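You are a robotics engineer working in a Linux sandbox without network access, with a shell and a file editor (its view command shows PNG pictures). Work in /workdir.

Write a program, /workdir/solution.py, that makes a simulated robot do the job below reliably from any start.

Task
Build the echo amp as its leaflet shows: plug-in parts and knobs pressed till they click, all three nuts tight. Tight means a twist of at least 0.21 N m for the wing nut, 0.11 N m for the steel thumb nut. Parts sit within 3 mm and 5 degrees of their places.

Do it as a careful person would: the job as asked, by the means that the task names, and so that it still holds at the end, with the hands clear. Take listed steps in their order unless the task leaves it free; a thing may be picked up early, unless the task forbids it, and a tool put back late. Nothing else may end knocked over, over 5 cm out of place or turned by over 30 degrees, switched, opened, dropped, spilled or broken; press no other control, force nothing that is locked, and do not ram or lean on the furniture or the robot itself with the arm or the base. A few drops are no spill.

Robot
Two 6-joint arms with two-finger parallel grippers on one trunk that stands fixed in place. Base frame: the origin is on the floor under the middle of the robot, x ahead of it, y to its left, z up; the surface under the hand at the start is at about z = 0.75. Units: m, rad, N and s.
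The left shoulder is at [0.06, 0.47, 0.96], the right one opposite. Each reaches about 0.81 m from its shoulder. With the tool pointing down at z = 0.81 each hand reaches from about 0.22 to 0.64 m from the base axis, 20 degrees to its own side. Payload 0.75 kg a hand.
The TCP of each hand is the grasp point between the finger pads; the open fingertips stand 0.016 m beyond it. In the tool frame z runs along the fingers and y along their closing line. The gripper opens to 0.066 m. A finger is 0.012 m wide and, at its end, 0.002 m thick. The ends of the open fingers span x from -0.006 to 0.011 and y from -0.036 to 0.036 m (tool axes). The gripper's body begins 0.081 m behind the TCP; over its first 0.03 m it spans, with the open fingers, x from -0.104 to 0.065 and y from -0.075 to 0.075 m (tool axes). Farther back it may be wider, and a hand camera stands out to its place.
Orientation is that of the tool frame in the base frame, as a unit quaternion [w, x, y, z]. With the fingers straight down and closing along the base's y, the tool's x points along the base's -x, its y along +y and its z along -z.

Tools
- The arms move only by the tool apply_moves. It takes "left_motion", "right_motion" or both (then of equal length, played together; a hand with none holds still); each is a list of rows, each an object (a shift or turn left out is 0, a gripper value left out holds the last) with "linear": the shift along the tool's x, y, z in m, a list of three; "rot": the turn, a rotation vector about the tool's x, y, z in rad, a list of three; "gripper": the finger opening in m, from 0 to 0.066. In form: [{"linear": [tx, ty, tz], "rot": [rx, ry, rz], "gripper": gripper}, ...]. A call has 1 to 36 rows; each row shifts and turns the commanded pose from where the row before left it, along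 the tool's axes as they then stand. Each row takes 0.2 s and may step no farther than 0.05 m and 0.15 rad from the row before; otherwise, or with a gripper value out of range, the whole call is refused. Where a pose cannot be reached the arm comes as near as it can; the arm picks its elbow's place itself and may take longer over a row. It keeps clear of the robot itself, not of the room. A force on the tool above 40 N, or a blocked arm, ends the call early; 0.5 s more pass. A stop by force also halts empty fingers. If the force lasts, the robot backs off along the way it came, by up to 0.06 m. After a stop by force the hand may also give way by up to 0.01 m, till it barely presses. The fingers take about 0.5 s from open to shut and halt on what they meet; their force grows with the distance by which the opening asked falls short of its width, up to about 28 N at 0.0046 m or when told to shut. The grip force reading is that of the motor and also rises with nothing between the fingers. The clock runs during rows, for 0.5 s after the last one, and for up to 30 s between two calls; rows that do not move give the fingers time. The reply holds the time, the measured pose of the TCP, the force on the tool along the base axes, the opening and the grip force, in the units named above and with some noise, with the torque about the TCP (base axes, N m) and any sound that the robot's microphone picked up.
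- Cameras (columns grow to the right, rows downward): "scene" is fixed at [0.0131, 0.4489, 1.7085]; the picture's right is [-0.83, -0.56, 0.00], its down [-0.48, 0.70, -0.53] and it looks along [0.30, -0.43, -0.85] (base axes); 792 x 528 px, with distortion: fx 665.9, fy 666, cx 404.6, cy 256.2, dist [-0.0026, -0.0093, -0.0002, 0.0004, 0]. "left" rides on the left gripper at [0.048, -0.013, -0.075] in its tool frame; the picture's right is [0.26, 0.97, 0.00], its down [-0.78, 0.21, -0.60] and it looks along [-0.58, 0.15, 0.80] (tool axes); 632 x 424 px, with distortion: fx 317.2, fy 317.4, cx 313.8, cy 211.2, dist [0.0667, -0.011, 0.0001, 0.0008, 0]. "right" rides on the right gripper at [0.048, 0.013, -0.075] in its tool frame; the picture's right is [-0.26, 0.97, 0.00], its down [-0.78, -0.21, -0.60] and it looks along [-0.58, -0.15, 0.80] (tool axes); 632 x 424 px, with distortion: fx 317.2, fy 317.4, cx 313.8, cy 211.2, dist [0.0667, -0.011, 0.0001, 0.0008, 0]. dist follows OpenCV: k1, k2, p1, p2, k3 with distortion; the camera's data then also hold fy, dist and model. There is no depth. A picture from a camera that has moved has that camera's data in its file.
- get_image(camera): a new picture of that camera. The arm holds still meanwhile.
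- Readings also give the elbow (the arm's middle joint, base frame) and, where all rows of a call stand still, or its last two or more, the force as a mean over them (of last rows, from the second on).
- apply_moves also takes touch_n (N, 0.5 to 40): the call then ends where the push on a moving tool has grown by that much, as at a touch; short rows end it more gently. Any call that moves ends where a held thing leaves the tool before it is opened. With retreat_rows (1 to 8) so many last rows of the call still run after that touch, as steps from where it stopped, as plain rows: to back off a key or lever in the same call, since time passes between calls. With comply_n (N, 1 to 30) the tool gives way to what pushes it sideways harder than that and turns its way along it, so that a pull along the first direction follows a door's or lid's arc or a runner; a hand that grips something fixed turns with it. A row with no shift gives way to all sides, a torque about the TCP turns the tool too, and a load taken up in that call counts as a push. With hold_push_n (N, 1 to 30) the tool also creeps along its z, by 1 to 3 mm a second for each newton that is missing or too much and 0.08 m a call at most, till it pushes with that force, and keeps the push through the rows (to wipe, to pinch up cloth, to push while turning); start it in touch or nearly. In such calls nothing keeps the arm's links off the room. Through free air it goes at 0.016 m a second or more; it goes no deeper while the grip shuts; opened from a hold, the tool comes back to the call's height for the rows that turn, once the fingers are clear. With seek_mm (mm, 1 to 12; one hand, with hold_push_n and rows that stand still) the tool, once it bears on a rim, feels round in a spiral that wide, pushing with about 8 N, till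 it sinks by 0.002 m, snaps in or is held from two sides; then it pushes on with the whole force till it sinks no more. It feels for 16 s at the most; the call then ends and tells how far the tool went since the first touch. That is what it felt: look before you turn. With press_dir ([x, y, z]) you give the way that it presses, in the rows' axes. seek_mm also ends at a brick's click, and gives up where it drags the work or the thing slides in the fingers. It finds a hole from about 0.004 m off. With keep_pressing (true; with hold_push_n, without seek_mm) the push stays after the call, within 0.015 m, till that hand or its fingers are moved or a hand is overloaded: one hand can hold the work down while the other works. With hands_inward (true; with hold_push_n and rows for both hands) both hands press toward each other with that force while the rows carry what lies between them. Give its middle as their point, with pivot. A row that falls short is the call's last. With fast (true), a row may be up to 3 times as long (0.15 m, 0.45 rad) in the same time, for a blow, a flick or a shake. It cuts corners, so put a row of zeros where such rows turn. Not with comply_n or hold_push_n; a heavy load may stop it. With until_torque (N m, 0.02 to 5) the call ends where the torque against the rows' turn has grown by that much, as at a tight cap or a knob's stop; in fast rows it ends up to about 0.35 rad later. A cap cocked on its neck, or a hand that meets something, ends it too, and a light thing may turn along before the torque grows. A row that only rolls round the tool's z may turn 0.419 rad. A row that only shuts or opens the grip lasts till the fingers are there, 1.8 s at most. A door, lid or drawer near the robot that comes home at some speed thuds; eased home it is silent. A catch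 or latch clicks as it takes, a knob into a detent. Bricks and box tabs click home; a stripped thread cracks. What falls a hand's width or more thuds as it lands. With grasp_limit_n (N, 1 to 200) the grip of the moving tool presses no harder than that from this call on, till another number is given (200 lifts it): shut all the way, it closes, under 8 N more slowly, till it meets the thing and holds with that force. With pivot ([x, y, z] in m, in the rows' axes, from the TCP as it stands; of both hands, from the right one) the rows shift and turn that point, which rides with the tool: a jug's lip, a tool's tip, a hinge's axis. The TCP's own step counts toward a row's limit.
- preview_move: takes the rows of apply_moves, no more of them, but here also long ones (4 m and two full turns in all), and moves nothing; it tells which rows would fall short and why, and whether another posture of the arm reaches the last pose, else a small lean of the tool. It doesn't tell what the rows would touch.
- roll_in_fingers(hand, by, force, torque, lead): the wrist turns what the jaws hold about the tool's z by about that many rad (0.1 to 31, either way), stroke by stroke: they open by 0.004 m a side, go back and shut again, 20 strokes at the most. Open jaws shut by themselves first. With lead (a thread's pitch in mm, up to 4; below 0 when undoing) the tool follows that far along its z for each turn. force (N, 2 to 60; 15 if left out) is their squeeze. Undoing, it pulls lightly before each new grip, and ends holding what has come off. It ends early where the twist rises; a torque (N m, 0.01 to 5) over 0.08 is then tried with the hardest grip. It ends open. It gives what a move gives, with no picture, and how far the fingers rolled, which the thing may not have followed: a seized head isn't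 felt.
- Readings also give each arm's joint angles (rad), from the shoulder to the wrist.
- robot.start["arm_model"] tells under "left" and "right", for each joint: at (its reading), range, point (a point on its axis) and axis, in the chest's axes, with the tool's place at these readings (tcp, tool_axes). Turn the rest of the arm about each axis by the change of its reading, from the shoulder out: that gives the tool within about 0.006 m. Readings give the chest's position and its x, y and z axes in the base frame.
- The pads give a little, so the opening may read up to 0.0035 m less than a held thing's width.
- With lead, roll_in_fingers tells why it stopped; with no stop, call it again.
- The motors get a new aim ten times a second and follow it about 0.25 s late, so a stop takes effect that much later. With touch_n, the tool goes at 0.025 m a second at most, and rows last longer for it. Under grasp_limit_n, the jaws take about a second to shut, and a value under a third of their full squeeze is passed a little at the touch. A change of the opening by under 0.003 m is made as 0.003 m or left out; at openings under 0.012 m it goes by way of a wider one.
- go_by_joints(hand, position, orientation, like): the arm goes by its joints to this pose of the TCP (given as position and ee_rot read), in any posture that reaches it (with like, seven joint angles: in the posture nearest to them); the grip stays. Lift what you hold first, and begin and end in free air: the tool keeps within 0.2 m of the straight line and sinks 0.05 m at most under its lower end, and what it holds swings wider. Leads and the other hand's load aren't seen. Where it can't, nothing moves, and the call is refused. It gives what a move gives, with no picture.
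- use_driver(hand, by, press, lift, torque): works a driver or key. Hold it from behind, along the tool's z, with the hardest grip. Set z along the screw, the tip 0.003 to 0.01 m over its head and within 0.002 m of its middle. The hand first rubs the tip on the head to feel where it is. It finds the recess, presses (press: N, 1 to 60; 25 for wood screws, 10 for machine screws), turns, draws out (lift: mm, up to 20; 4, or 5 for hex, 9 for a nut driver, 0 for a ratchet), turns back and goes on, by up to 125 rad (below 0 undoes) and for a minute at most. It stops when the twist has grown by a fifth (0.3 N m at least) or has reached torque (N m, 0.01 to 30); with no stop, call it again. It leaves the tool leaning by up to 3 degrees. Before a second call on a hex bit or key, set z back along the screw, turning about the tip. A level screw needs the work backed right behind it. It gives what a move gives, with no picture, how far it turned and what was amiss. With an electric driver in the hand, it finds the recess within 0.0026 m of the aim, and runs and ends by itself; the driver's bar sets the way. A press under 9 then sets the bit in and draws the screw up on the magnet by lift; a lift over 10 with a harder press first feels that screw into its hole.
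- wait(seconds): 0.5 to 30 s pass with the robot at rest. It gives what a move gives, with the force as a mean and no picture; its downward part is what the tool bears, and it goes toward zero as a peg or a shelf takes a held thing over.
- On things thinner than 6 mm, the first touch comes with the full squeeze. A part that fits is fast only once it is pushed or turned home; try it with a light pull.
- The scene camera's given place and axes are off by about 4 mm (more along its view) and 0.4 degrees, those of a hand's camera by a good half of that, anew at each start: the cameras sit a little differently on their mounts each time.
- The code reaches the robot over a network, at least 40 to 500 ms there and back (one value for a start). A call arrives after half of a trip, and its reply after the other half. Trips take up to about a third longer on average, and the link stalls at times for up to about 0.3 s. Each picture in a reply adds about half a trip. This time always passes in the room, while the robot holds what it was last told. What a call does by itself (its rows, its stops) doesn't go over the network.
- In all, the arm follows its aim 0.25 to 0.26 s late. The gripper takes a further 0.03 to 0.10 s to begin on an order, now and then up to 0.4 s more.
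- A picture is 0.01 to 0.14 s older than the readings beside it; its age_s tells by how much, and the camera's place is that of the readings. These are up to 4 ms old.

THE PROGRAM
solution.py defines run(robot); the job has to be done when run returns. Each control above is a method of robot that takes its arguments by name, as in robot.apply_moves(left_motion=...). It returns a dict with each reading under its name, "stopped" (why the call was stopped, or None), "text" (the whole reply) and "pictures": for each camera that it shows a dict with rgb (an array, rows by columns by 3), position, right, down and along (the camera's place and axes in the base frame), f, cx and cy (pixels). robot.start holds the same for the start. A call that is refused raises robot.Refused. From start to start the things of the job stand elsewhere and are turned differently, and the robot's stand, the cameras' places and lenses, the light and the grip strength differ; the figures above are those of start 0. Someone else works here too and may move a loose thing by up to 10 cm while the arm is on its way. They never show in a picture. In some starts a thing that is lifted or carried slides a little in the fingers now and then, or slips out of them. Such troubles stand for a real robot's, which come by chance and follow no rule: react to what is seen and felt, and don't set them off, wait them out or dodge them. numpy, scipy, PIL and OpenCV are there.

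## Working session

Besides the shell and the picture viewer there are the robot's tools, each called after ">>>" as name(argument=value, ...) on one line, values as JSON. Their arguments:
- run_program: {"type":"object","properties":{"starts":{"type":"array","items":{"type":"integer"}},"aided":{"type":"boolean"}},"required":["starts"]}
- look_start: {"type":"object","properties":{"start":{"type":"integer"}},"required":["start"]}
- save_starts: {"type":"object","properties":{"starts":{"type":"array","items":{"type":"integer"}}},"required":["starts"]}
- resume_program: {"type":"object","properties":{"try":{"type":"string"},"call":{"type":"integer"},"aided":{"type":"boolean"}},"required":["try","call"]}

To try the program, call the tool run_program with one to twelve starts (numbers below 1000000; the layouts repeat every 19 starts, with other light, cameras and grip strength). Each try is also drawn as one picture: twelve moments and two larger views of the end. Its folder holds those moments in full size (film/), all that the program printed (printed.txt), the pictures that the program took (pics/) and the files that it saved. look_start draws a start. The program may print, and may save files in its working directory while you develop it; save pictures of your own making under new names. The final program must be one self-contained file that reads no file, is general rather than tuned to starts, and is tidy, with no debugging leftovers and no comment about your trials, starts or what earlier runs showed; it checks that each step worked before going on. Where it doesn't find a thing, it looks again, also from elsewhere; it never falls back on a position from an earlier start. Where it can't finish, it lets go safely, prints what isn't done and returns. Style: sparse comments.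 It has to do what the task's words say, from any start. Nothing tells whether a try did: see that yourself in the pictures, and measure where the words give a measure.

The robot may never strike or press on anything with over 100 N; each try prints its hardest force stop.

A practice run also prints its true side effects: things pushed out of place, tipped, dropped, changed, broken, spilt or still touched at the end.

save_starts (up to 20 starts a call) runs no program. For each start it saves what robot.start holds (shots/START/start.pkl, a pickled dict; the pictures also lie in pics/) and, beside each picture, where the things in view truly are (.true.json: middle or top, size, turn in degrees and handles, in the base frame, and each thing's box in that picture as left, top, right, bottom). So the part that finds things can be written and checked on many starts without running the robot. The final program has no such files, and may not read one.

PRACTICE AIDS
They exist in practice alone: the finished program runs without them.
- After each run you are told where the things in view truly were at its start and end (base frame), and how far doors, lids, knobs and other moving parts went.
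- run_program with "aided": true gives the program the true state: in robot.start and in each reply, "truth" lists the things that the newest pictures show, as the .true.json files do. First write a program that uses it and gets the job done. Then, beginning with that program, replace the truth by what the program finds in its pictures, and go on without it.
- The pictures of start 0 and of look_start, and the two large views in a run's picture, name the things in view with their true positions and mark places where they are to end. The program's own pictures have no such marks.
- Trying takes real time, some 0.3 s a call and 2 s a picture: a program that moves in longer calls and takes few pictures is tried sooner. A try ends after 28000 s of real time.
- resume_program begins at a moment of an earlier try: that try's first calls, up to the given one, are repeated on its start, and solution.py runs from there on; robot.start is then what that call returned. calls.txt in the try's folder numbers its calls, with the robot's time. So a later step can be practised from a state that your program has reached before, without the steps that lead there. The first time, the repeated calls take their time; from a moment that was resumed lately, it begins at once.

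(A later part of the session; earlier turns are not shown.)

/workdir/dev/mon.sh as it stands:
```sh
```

```bash
cd /workdir/dev; cat src/p9_bench.py
```

```text
# ---------------------------------------------------------------- handling things

# Tool poses, from a point, that show the point at a slant between the open fingers.
PEEKS = np.array([pose(R=DOWN @ about(Y, lean * DEG)) @ pose((back, 0, -height))
                  for lean in LEANS[:9] for back, height in ((55, 50), (70, 85))])


class Bench(World):
    """The arms' skills at the table."""

    def travel(self, arm, goal, opening=None):
        if not self.other(arm).parked:
            self.park(self.other(arm))
        arm.parked = False
        self.steer(arm, goal, opening)

    def park(self, arm):
        side = np.sign(arm.shoulder[Y])
        self.steer(arm, pose((330, side * 480, 980), about(Z, -side * 0.3) @ DOWN))
        arm.parked = True

    def steer(self, arm, goal, opening=None, again=True):
        """Moves over everything to a pose. Near full stretch, friction alone may stop the arm; then it goes on once."""
        cargo = apply(arm.held.local, arm.held.shape.points) if arm.held else np.zeros((0, 3))
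        path = route(self.room(), arm, goal, max(arm.gap, opening or 0), cargo)
        motions = np.diff([arm.exact_joints()] + path, axis=0)
        path = [q + arm.trail(motion) for q, motion in zip(path, motions) if np.abs(motion).max() > 0.004]
        try:
            arm.follow(path + path[-1:])
        except Overloaded:
            if not again or arm.spare_reach(arm.T) > 50:
                raise
            self.steer(arm, goal, opening, False)
        if opening is not None and abs(opening - arm.opening) > 0.5:
            arm.grip(opening)
        arm.lead = np.zeros(6)

    def settle(self, arm, goal, sideways, upward):
        for _ in range(5):
            arm.land(goal)
            miss = apply(arm.T, PINCH) - apply(goal, PINCH)
            if norm(miss[:2]) < sideways and abs(miss[Z]) < upward:
                break

    def top_vote(self, view, thing):
        """Above 0 where the picture shows the top at the end where it is believed to be."""
        T, shape = thing.fit.T, thing.shape
        if not thing.kind.badge:
            return thing.fit.share - view.track(shape, swivelled(T, shape), SET_DOWN, self.bodies([thing])).share
        marked, plain = (view.shades(view.project(apply(T, points))[None])[0].mean(0) for points in thing.kind.badge)
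        silver = shade(SILVER) - shade(shape.colour)
        return (marked - plain) @ silver / (silver @ silver) - 0.24

    def find_top(self, thing):
        """Looks at an end of a lying part to learn which end is its top."""
        tools = shifted(YAWS[:, None] @ PEEKS, thing.middle).reshape(-1, 4, 4)
        room, costs, votes = self.room([thing]), [], []
        for arm in self.arms:
            ways = (tools @ arm.camera.local)[:, :3, 3] - thing.middle
            sight = thing.middle + np.linspace(0.15, 1, 30)[:, None, None] * ways
            hidden = (sight[..., Z] < room.maps[4][room.cells(sight)]).any(0)
            costs.append(grasp_costs(self.room(), arm, raised(tools, -10), 52, 0.1) + 9 * hidden + norm(ways) / 40
                         + 8 * (1 - np.abs(unit(ways) @ thing.T[:3, Z])))
        costs = np.array(costs)
        for _ in range(4):
            a, k = np.unravel_index(costs.argmin(), costs.shape)
            costs[a, norm(tools[:, :3, 3] - tools[k, :3, 3]) < 35] += 3
            arm = self.arms[a]
            self.travel(arm, tools[k], 66)
            if (arm.camera.place - thing.middle) @ thing.T[:3, Z] < 0:
                thing.local, votes = swivelled(thing.local, thing.shape), [-vote for vote in votes]
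            view = self.view(arm)
            if not self.measure(view, arm, thing, NUDGED):
                self.lose(thing, "is not where it was")
            votes.append(self.top_vote(view, thing))
            self.note(view, arm, f"top {thing.name} {np.round(votes, 2)} {thing.fit.share:.2f}")  # DEV
            if abs(sum(votes)) > 0.12:
                break
        if sum(votes) < 0:
            thing.local = swivelled(thing.local, thing.shape)
        thing.top_known = True

    def take(self, arm, thing, grip):
        start, width = thing.middle, grip.width

        def goal():
            return thing.T @ grip.T

        def check(least):
            if not self.measure(self.view(arm), arm, thing, NUDGED, least) or norm(thing.middle - start) > 12:
                self.lose(thing, "is not where it was")

        self.travel(arm, raised(goal(), 42), self.room([thing]).opening(goal(), grip))
        check(0.55)
        arm.land(raised(goal(), 14))
        check(0.42)
        if arm.opening < width + 11 and width < 50:
            self.settle(arm, raised(goal(), 7), 0.8, 1.5)
            arm.sink(arm.place[Z] - goal()[Z, 3])
            print("   tight", thing.name, (arm.place - goal()[:3, 3]).round(1))  # DEV
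        else:
            self.settle(arm, goal(), 1.0, 0.8)
        off = twist_between(np.eye(4), inverse(arm.T) @ goal())
        arm.grip(0)
        if not max(width - 4.5 if grip.fine < MAKESHIFT else 0, 0.55 * width) < arm.gap < width + 2:
            raise Failed(f"the grip missed the {thing.name}")
        if thing.kind not in self.origins or not (thing.askew or self.on_amp(thing)):
            self.origins[thing.kind] = thing.T
        thing.reset(arm, nudged(np.eye(4), off * (1, 0, 1, 0, 1, 0)) @ inverse(grip.T), IN_HAND)
        arm.held, arm.load, arm.hold, thing.askew = thing, thing.kind.weight, grip, False

    def check_grip(self, arm, at_amp=False):
        """Measures how the held thing lies in the fingers."""
        thing = arm.held
        seen = self.look(arm, thing, SLIPPED, at_amp)
        slid = norm(apply(thing.local @ arm.hold.T, PINCH) - PINCH)
        print("   slid", round(slid, 1), round(arm.gap, 1)) if slid > 3 else None  # DEV
        if not seen or slid > 7 or arm.gap < 0.5 * arm.hold.width:
            raise Failed(f"the {thing.name} is not in the fingers as it was")

    def let_go(self, arm, parent):
        thing, arm.held, arm.load = arm.held, None, 0.0
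        thing.attach(parent)
        arm.grip(self.room([thing]).opening(arm.T, arm.hold))
        arm.rise(35)

    def set_down(self, arm, T, checked=True):
        thing = arm.held

        def goal(height):
            return raised(T @ inverse(thing.local), height)

        self.travel(arm, goal(25))
        if checked:
            self.check_grip(arm)
        arm.land(goal(4))
        arm.sink(thing.place[Z] - T[Z, 3] + (1 if arm.hold.fine < MAKESHIFT else -0.5))
        self.let_go(arm, None)
        thing.reset(None, T, SET_DOWN)
        if not self.look(arm, thing, doubt=NUDGED):
            self.lose(thing, "did not stay as it was set down")

    def refuge(self, arm):
        """Where to put down what the hand carries: a small thing on a bare spot, a large one where it came from."""
        thing, room = arm.held, self.room()
        poses, cramped = self.spots(room, thing, thing.place)
        poses = poses[:, None] @ thing.kind.turns
        costs = grasp_costs(room, arm, poses @ inverse(thing.local), arm.hold.width, 0.3) + cramped[:, None] + tilt_of(poses)
        if thing.shape.radius > 35 or np.isinf(costs).all():
            return self.origins[thing.kind]
        return poses[np.unravel_index(costs.argmin(), costs.shape)]

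    def free(self, arm):
        """Puts down what the hand carries, opens it and lifts it clear."""
        thing = arm.held
        for _ in range(2):
            with suppress(Failed):
                arm.pause()
                if arm.held and not thing.mounted and arm.gap > 1.5:
                    arm.rise(25)
                    self.set_down(arm, self.refuge(arm), checked=False)
        if arm.held and thing.mounted:
            thing.attach(None if thing is self.chassis else self.chassis)
        elif arm.held:
            self.forget(thing)
        arm.held, arm.load = None, 0.0
        with suppress(Stopped):
            arm.grip(min(arm.gap + 10, 66))
            arm.rise(45)

    def drag(self, arm, goal):
        """Pulls what the hand grips along the table till the tool is at the goal."""
        lead = np.zeros(6)
        for _ in range(10):
            way = twist_between(arm.T, goal)
            if norm(way[:2]) < 5:
                break
            q = arm.joints(nudged(arm.T, way * min(1, 20 / norm(way[:2]))))
            arm.go(q + lead)
            lead = np.clip(lead + 0.6 * (q - arm.exact_joints()), -0.1, 0.1)
        arm.go(arm.exact_joints())

    def haul(self, chassis, goal):
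        """Slides the chassis over the table."""
        costs = self.costs(self.room([chassis]), CHASSIS, [chassis.T, goal], 0.3).sum(0)[..., 0]
        a, g = np.unravel_index(costs.argmin(), costs.shape)
        if np.isinf(costs.min()):
            raise Failed("the chassis is out of reach")
        arm = self.arms[a]
        self.take(arm, chassis, CHASSIS.grips[g])
        for _ in range(8):
            chassis.loosen(NUDGED / 4 + IN_HAND / 4)
            way = twist_between(chassis.T, goal) if self.look(arm, chassis, doubt=NUDGED) else np.zeros(6)
            print("   haul", arm.name, way[:3].round(), (way[3:] / DEG).round(1), round(arm.gap, 1))  # DEV
            if norm(way[:2]) < 7:
                break
            self.drag(arm, nudged(chassis.T, way * min(1, 45 / norm(way[:2]))) @ inverse(chassis.local))
        self.let_go(arm, None)
        chassis.reset(None, CHASSIS.resting(chassis.T), HAULED)
        if not self.look(arm, chassis, doubt=NUDGED):
            raise Failed("the chassis is not where it was left")

    def spots(self, room, thing, goal):
        """Poses in which to set a thing down, for either arm and between the two, and how cramped they are."""
        if thing.kind is HOOD and self.on_amp(thing):
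            return self.origins[HOOD][None], np.zeros(1)
        grid = np.array([(x, y, TABLE_Z) for x in range(290, 640, 10) for y in range(-520, 530, 10)])
        sole, large = thing.shape.footprint(0, 10), thing.shape.radius > 50
        free = np.max([room.free_radius(grid[:, None] + apply(T, sole)).min(1) for T in YAWS[:12]], 0)
        far = np.array([norm(grid[:, :2] - arm.shoulder[:2]) for arm in self.arms])
        detour = norm(grid - thing.place) + norm(grid - goal)
        merits = [np.minimum(free, 90) - 0.5 * np.maximum(np.abs(d - 420) - 50, 0) - 0.05 * detour for d in far]
        merits += [np.minimum(free, 40) - 0.5 * np.maximum(far[k], 650) - np.maximum(far[1 - k], 560) for k in (0, 1)]
        merits += [np.minimum(free, 55) - np.maximum(far.max(0), 570)]
        chosen, left = [], free > 12
        for merit in merits * (4 if large else 2):
            if left.any():
                chosen.append(np.where(left, merit, -np.inf).argmax())
                left &= norm(grid - grid[chosen[-1]]) > 25
        kind, tilt = thing.kind, tilt_of(thing.T)
        rests = [rest for rest in kind.rests if tilt_of(rest) < 2.5] if kind.lies or tilt > 1 else kind.rests[:1]
        poses = kind.poses(rests + [kind.flip] * int(tilt > 2.5) + kind.teeters * int(tilt > 1))
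        poses = shifted(poses, grid[chosen, None]).reshape(-1, 4, 4)
        free = room.free_radius(placed(poses, sole if thing.kind is HOOD else thing.shape.points)).min(1)
        return poses[free > 10], np.maximum(50 - free[free > 10], 0) / 20

    def costs(self, room, kind, poses, lean_cost, askew=False):
        """Grasp costs by pose, arm, grip and symmetric turn of the part."""
        tools = np.reshape(poses, (-1, 1, 1, 4, 4)) @ kind.turns @ kind.tools[:, None]
        costs = [grasp_costs(room, arm, tools, kind.widths[:, None], lean_cost, askew) for arm in self.arms]
        grazes = (kind is TONE) * (kind.fines < MAKESHIFT)[:, None] * (tilt_of(np.reshape(poses, (-1, 1, 1, 1, 4, 4))) > 1)
        return np.stack(costs, 1) + kind.fines[:, None] + 25 * grazes

    def plan(self, thing, site, without=()):
        """The arm and grip to take a thing with and where to set it down first, if any. With no site, it is put aside."""
        kind, room, toll = thing.kind, self.room([thing, *without]), REGRASP * (1 + thing.regrasps / 2)
        here = self.costs(room, kind, thing.T, 0.3, thing.askew)[0]
        here = here if np.isfinite(here).any() else self.costs(room, kind, thing.T, 0.3, True)[0]
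        direct = np.full(here.shape[:2], np.inf)
        if site:
            direct = self.costs(room, kind, site.T, 1e3 if site.torque else 2.0)[0].min(-1)
            direct[:, kind.fines >= MAKESHIFT] = np.inf
        onward = direct
        if (here.min(-1) + direct).min() > toll:
            poses, cramped = self.spots(room, thing, site.T[:3, 3] if site else thing.place)
            there = self.costs(room, kind, poses, 0.3) + cramped[:, None, None, None] / 2
            detour = norm(poses[:, :3, 3] - thing.place) / 400
            for _ in range(4):
                beyond = (there.min(-1) + onward).min((1, 2)) if site else detour
                through = there + toll + beyond[:, None, None, None]
                onward = np.minimum(direct, through.min((0, 3), initial=np.inf))
        total = here + onward[..., None]
        a, g, turn_index = np.unravel_index(total.argmin(), total.shape)
        if total.min() > 100:
            return None
        stop = None
        if direct[a, g] > onward[a, g]:
            k, other_turn = np.unravel_index(through[:, a, g].argmin(), through[:, a, g].shape)
            stop = poses[k] @ kind.turns[other_turn]
        self.total = total.min()  # DEV
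        return self.arms[a], g, kind.turns[turn_index], stop

    def ease(self, thing, without=(), ghosts=()):
        """The cost of the best grip on a thing where it lies, as if other things were gone or were there."""
        room = Room(self.ground, self.bodies([thing, *without]) + list(ghosts))
        return self.costs(room, thing.kind, thing.T, 0.3, thing.askew).min()

    def clear_away(self, things, areas, waiting=()):
        """Puts things aside, off the areas that these sets of points span."""
        ground = self.ground.copy()
        for area in areas:
            Room.stamp(self.ground, area * (1, 1, 0) + (TABLE_Z + 0.5) * UP)
        try:
            for thing in things:
                self.lift(thing, None, waiting)
        finally:
            self.ground = ground

    def make_way(self, hood, T, waiting=()):
        """Puts aside the loose things that the hood would put out of reach at T."""
        near = [thing for thing in self.loose() if thing not in (hood, *waiting) and norm(thing.place - T[:3, 3]) < 220]
        near = [thing for thing in near if self.ease(thing, [hood], [(hood.shape, T)]) > 5 and not thing.perched]
        self.clear_away([thing for thing in near if not waiting or self.plan(thing, None)],
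                        [apply(T, hood.shape.footprint(30))], waiting)

    def unblock(self, thing, site, waiting):
        """Moves the loose things that keep the hand from a thing, or that lie where it has to be set down."""
        others = [other for other in self.loose() if other not in (thing, *waiting) and not other.perched]
        small = [other for other in others if other.kind is not HOOD]
        way = self.plan(thing, site, small) or self.plan(thing, site, others)
        if not way:
            return
        _, g, turned, stop = way
        hand = apply(thing.T @ turned @ thing.kind.tools[g], np.r_[BODY_POINTS, SHANK_POINTS * (1, 2, 1), SHANK_POINTS * (1, -2, 1)])
        areas = [np.r_[hand[hand[:, Z] < TABLE_Z + 100], thing.middle + 50 * YAWS[:, :3, X]]]
        areas += [] if stop is None else [apply(stop, thing.shape.footprint(20 if thing.kind is HOOD else 40))]
        taken = np.zeros(Room.SIZE, np.float32)
        for area in areas:
            Room.stamp(taken, area)
        for other in sorted(others, key=lambda other: (other.kind is HOOD, norm(other.place - thing.place))):
            if taken[Room.cells(apply(other.T, other.shape.points))].any():
                self.clear_away([other], areas, (thing, *waiting))
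                if self.plan(thing, site):
                    return

    def lift(self, thing, site, waiting=()):
        """Picks a thing up and, if it needs another grip, sets it down. Returns the arm that still holds it."""
        if not self.plan(thing, site):
            self.unblock(thing, site, waiting)
        if not thing.top_known and 1 < tilt_of(thing.T) < 2.5:
            self.find_top(thing)
        way = self.plan(thing, site)
        if way and thing.kind is HOOD and way[-1] is not None and not self.on_amp(thing):
            self.make_way(thing, way[-1], (thing, *waiting))
            way = self.plan(thing, site)
        if not way:
            raise Failed(f"no way to bring the {thing.name} to its place")
        arm, g, turned, stop = way
        print("PLAN", thing.name, arm.name, "grip", g, thing.kind.widths[g], "tilt", round(180 - tilt_of(thing.T @ turned @ thing.kind.tools[g]) / DEG), "at", thing.place.round(), "stop", None if stop is None else (stop[:3, 3].round(), round(tilt_of(stop) / DEG)), round(self.total, 1))  # DEV
        thing.local, grip = thing.local @ turned, thing.kind.grips[g]
        if stop is None and thing.shape.radius > 50:
            self.travel(arm, raised(site.T @ grip.T, 45), 66)
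            if not self.bearings(self.view(arm), arm):
                raise Failed("the amp is not where it was")
        self.take(arm, thing, grip)
        arm.rise(20)
        self.check_grip(arm)
        if stop is None:
            return arm
        self.set_down(arm, stop)
        thing.regrasps += 1
        return None

    def fetch(self, thing, site):
        """Gets the thing into a hand that can bring it to its site. Returns that arm."""
        for _ in range(7):
            hides_amp = thing.kind is HOOD and self.on_amp(thing)
            arm = self.lift(thing, None if hides_amp else site)
            if arm:
                return arm
        raise Failed(f"the {thing.name} could not be regrasped")

    def enter(self, arm, site):
        """Lines the held part up over its site and lowers it in, feeling around if it does not go."""
        thing = arm.held
        tools = site.T @ site.kind.turns @ inverse(thing.local)
        joints, spare = joints_for(shifted(tools, -arm.shoulder))
        awkward = np.minimum(grasp_costs(self.room(), arm, tools, arm.hold.width, 1.0), 50) + np.maximum(14 - spare, 0)
        site.local = site.local @ site.kind.turns[(awkward + 0.1 * np.abs(joints[:, 5] + 1.5 * (site.torque > 0))).argmin()]

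        def goal(height, side=0):
            return shifted(site.T @ inverse(thing.local), side + (site.entry + height) * UP)

        def sunk():
            return site.entry - site.miss(thing)[1]

        for height in (60 if thing.kind is HOOD else 25, 70):
            self.travel(arm, goal(height))
            self.check_grip(arm, True)
            if self.amp_seen or thing.shape.radius > 50:
                break
        else:
            raise Failed("the amp is not where it was")
        bias = np.zeros(3)
        for attempt in range(10):
            side = 0.45 * np.sqrt(max(attempt - 1, 0)) * about(Z, 2.4 * attempt)[:, X]
            for landing in range(5):
                arm.land(goal(3, side + bias))
                if not landing:
                    self.check_grip(arm, True)
                off = apply(thing.T, site.keys) - apply(goal(3, side + bias) @ thing.local, site.keys)
                if norm(off[:, :2]).max() < site.play * (1 + landing / 5):
                    break
            if norm(off[:, :2]).max() > 4 or site.torque and tilt_of(arm.T) < np.pi - 10 * DEG:
                raise Failed(f"the {thing.name} cannot be lined up")
            before = site.miss(thing)  # DEV
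            arm.sink(4.5 - sunk())
            caught = sunk() < 2.2
            for depth in (-np.inf, 0.8):
                if depth < sunk() < 2.2:
                    arm.go(arm.aim + arm.lean_on(-3 * UP, thing.place))
            if caught and sunk() > 2.2 and "snap" not in arm.heard:
                self.check_grip(arm, True)
            print("   enter", attempt, landing, np.round(before, 2), np.round(site.miss(thing), 2), bias.round(1), arm.force)  # DEV
            if sunk() < 0.8:
                bias = np.clip(bias + 0.5 * (site.T[:3, 3] + side - thing.place) * (1, 1, 0), -2, 2)
            elif sunk() < 2.2 and site.clicks and attempt > 1 and thing.kind is not KNOB:
                self.press(arm, thing.place, (7, 10, 13))
            if sunk() > 2.2 or "snap" in arm.heard:
                return
        raise Failed(f"the {thing.name} does not go in")

    def press(self, arm, point, forces):
        """Bears down harder and harder till a part is heard to click or something gives."""
        q, level = arm.aim, arm.place[Z]
        with suppress(Stopped):
            for force in forces:
                if "snap" in arm.heard or arm.place[Z] < level - 2.5:
                    break
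                arm.go(q + arm.lean_on(-force * UP, point))
                print("   press", force, arm.force, round(arm.place[Z] - level, 1), arm.heard)  # DEV

    def insert(self, thing, site):
        """Brings a part to its site. A nut is left in the fingers, on the start of its thread."""
        arm = self.fetch(thing, site)
        site.arm, arm.heard, gap = arm, "", arm.gap
        self.enter(arm, site)
        if site.torque:
            arm.sink(site.miss(thing)[1] - 4)
            return site.adopt(thing, 5, THREADED)
        if "snap" not in arm.heard:
            arm.sink(site.miss(thing)[1] + 0.5)
            self.press(arm, thing.place, (7, 10, 13, 16) if site.clicks else (3,))
        if site.clicks and "snap" not in arm.heard:
            self.check_grip(arm, True)
            if "snap" not in arm.heard and (abs(arm.gap - gap) > 1.5 or site.miss(thing)[0] > 4):
                raise Failed(f"the {thing.name} has slipped off its socket")
        if not site.clicks and site.miss(thing)[1] > 4:
            raise Failed(f"the {thing.name} does not go down to its seat")
        site.part, thing.mounted = thing, True
        print("   seat", np.round(site.miss(thing), 2))  # DEV
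        site.done = site.clicks and "snap" in arm.heard
        arm.relax()
        self.chassis.loosen(JOLTED * (1 + site.miss(thing)[0] ** 2))
        self.let_go(arm, site.base)
        site.adopt(thing, 0, SEATED)
        seen = self.look(arm, thing, SLIPPED, True)
        sideways, height = site.miss(thing)
        print("   left", seen, np.round(site.miss(thing), 2))  # DEV
        site.done = "snap" in arm.heard if site.clicks else seen and sideways < 3 and height < 2

    def push_home(self, site):
        """Presses on the top of a part that stands in its socket, with the fingertips."""
        thing, kind = site.part, site.kind
        top = thing.shape.high[Z] * UP
        lengthwise = (kind.widths == kind.widths[kind.fines == 0].max()) & (tilt_of(kind.tools) > 2)
        grips = (kind.turns[:, None] @ kind.tools[lengthwise]).reshape(-1, 4, 4)
        grips = shifted(grips, top - (grips @ (PINCH[X], 0, TIP, 1))[:, :3])
        room, tools = self.room([thing]), thing.T @ grips
        costs = np.array([grasp_costs(room, arm, tools, -3, 2.0) + 0.01 * norm((tools - arm.T)[:, :3, Y]) + arm.parked
                          for arm in self.arms])
        a, g = np.unravel_index(costs.argmin(), costs.shape)
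        arm, grip = self.arms[a], grips[g]
        self.travel(arm, raised(thing.T @ grip, 25), 0 if kind.shape.high[:2].max() < 11 else 12)
        if not self.look(arm, thing, SLIPPED, True) or site.miss(thing)[0] > 4:
            site.disown()
            raise Failed(f"the {thing.name} is not in its socket")
        self.settle(arm, raised(thing.T @ grip, 4), 1.2, 2)
        arm.heard = ""
        arm.sink(4.5)
        self.press(arm, apply(thing.T, top), (10, 14, 18))
        arm.rise(30)
        site.done |= "snap" in arm.heard
        self.chassis.loosen(JOLTED)

    def nut_grip(self, site, ahead):
        """The tool's pose at the start of a stroke, with the nut so far ahead of the roll axis."""
        nut, arm, winged = site.part, site.arm, site.kind is WING
        heading = joints_for(shifted(pose(nut.place, DOWN), -arm.shoulder))[0][5] + 1.45
        R = about(Z, heading + winged * wrap(yaw_of(nut.T) - heading, np.pi)) @ DOWN
        height = site.miss(nut)[1]
        return pose(nut.place + (TIP + (4.5 - height if winged else 3.8 - height / 2)) * UP - ahead * R[:, X], R)

    def screw(self, site):
        """Turns a nut home in strokes. A wing nut is tight at its torque, a round one once the fingers have slipped on it."""
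        nut, arm, winged = site.part, site.arm, site.kind is WING
        opening, free, proof, rubs = 48 if winged else 34, [], 0.0, False
        if not arm.held:
            self.travel(arm, raised(self.nut_grip(site, 0), 25), opening)
            if not self.look(arm, nut, SLIPPED, True) and self.amp_seen:
                site.disown()
                self.lose(nut, "is not on its thread")
        for stroke in range(32):
            height = site.miss(nut)[1]
            near_seat = height < (2 if rubs else 1)
            if not arm.held:
                self.settle(arm, self.nut_grip(site, 2.5 if near_seat else 0.8), 1.0, 0.7)
                arm.grip(0)
                if arm.gap < 9:
                    raise Failed(f"the grip missed the {nut.name}")
                arm.held = nut
            nut.attach(arm)
            start, roll, idle = arm.aim, arm.q[5], np.mean(free) if free else 0.1
            if winged:
                extra = arm.twist(np.pi, 0.45, idle + 1.45 * site.torque) - idle
                proof += 0.5 * (near_seat and extra[-1] >= 1.45 * site.torque)
            else:
                extra = (arm.twist(1.8, 0.3) if near_seat else arm.twist(np.pi, 0.45, idle + 1.1 * site.torque)) - idle
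                proof += near_seat * max(extra.mean() - 0.02, 0) / (2.2 * site.torque)
            free += list(extra + idle) if stroke and height > 2 else []
            rubs, turned, arm.held = extra[-3:].mean() > 0.06, arm.q[5] - roll, None
            site.adopt(nut, max(height - turned / 7.3, 0), THREADED + winged * spread(0, (0, 0, 15)))
            self.chassis.loosen(4 * JOLTED)
            arm.grip(opening)
            if not stroke or height < 2:
                self.look(arm, nut, at_amp=True)
            arm.rise(8)
            arm.go(np.r_[arm.aim[:5], start[5]])
            if not self.look(arm, nut, at_amp=True) and not self.amp_seen:
                raise Failed("the amp is not where it was")
            print("   stroke", stroke, np.round(site.miss(nut), 1), round(idle, 3), (extra * 100).round(), round(proof, 2), TRUE(self, nut))  # DEV
            if proof >= 1:
                site.done = True
                return arm.rise(30)
        raise Failed(f"the {nut.name} does not tighten")
```

```bash
cd /workdir
rm -rf runs/068_start25[1235678] runs/068_start26[12]; for d in runs/06[0-6]_*; do rm -rf $d/pics; done; df -h /workdir | tail -1; cat solution.py; (nohup sh dev/mon.sh > /tmp/mon.txt 2>&1 &)
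```

```text
/dev/vda        252G   35G   47G  43% /
import sys
sys.path.insert(0,"/workdir/dev")
from devkit import *
def run(robot): drive(robot)
```

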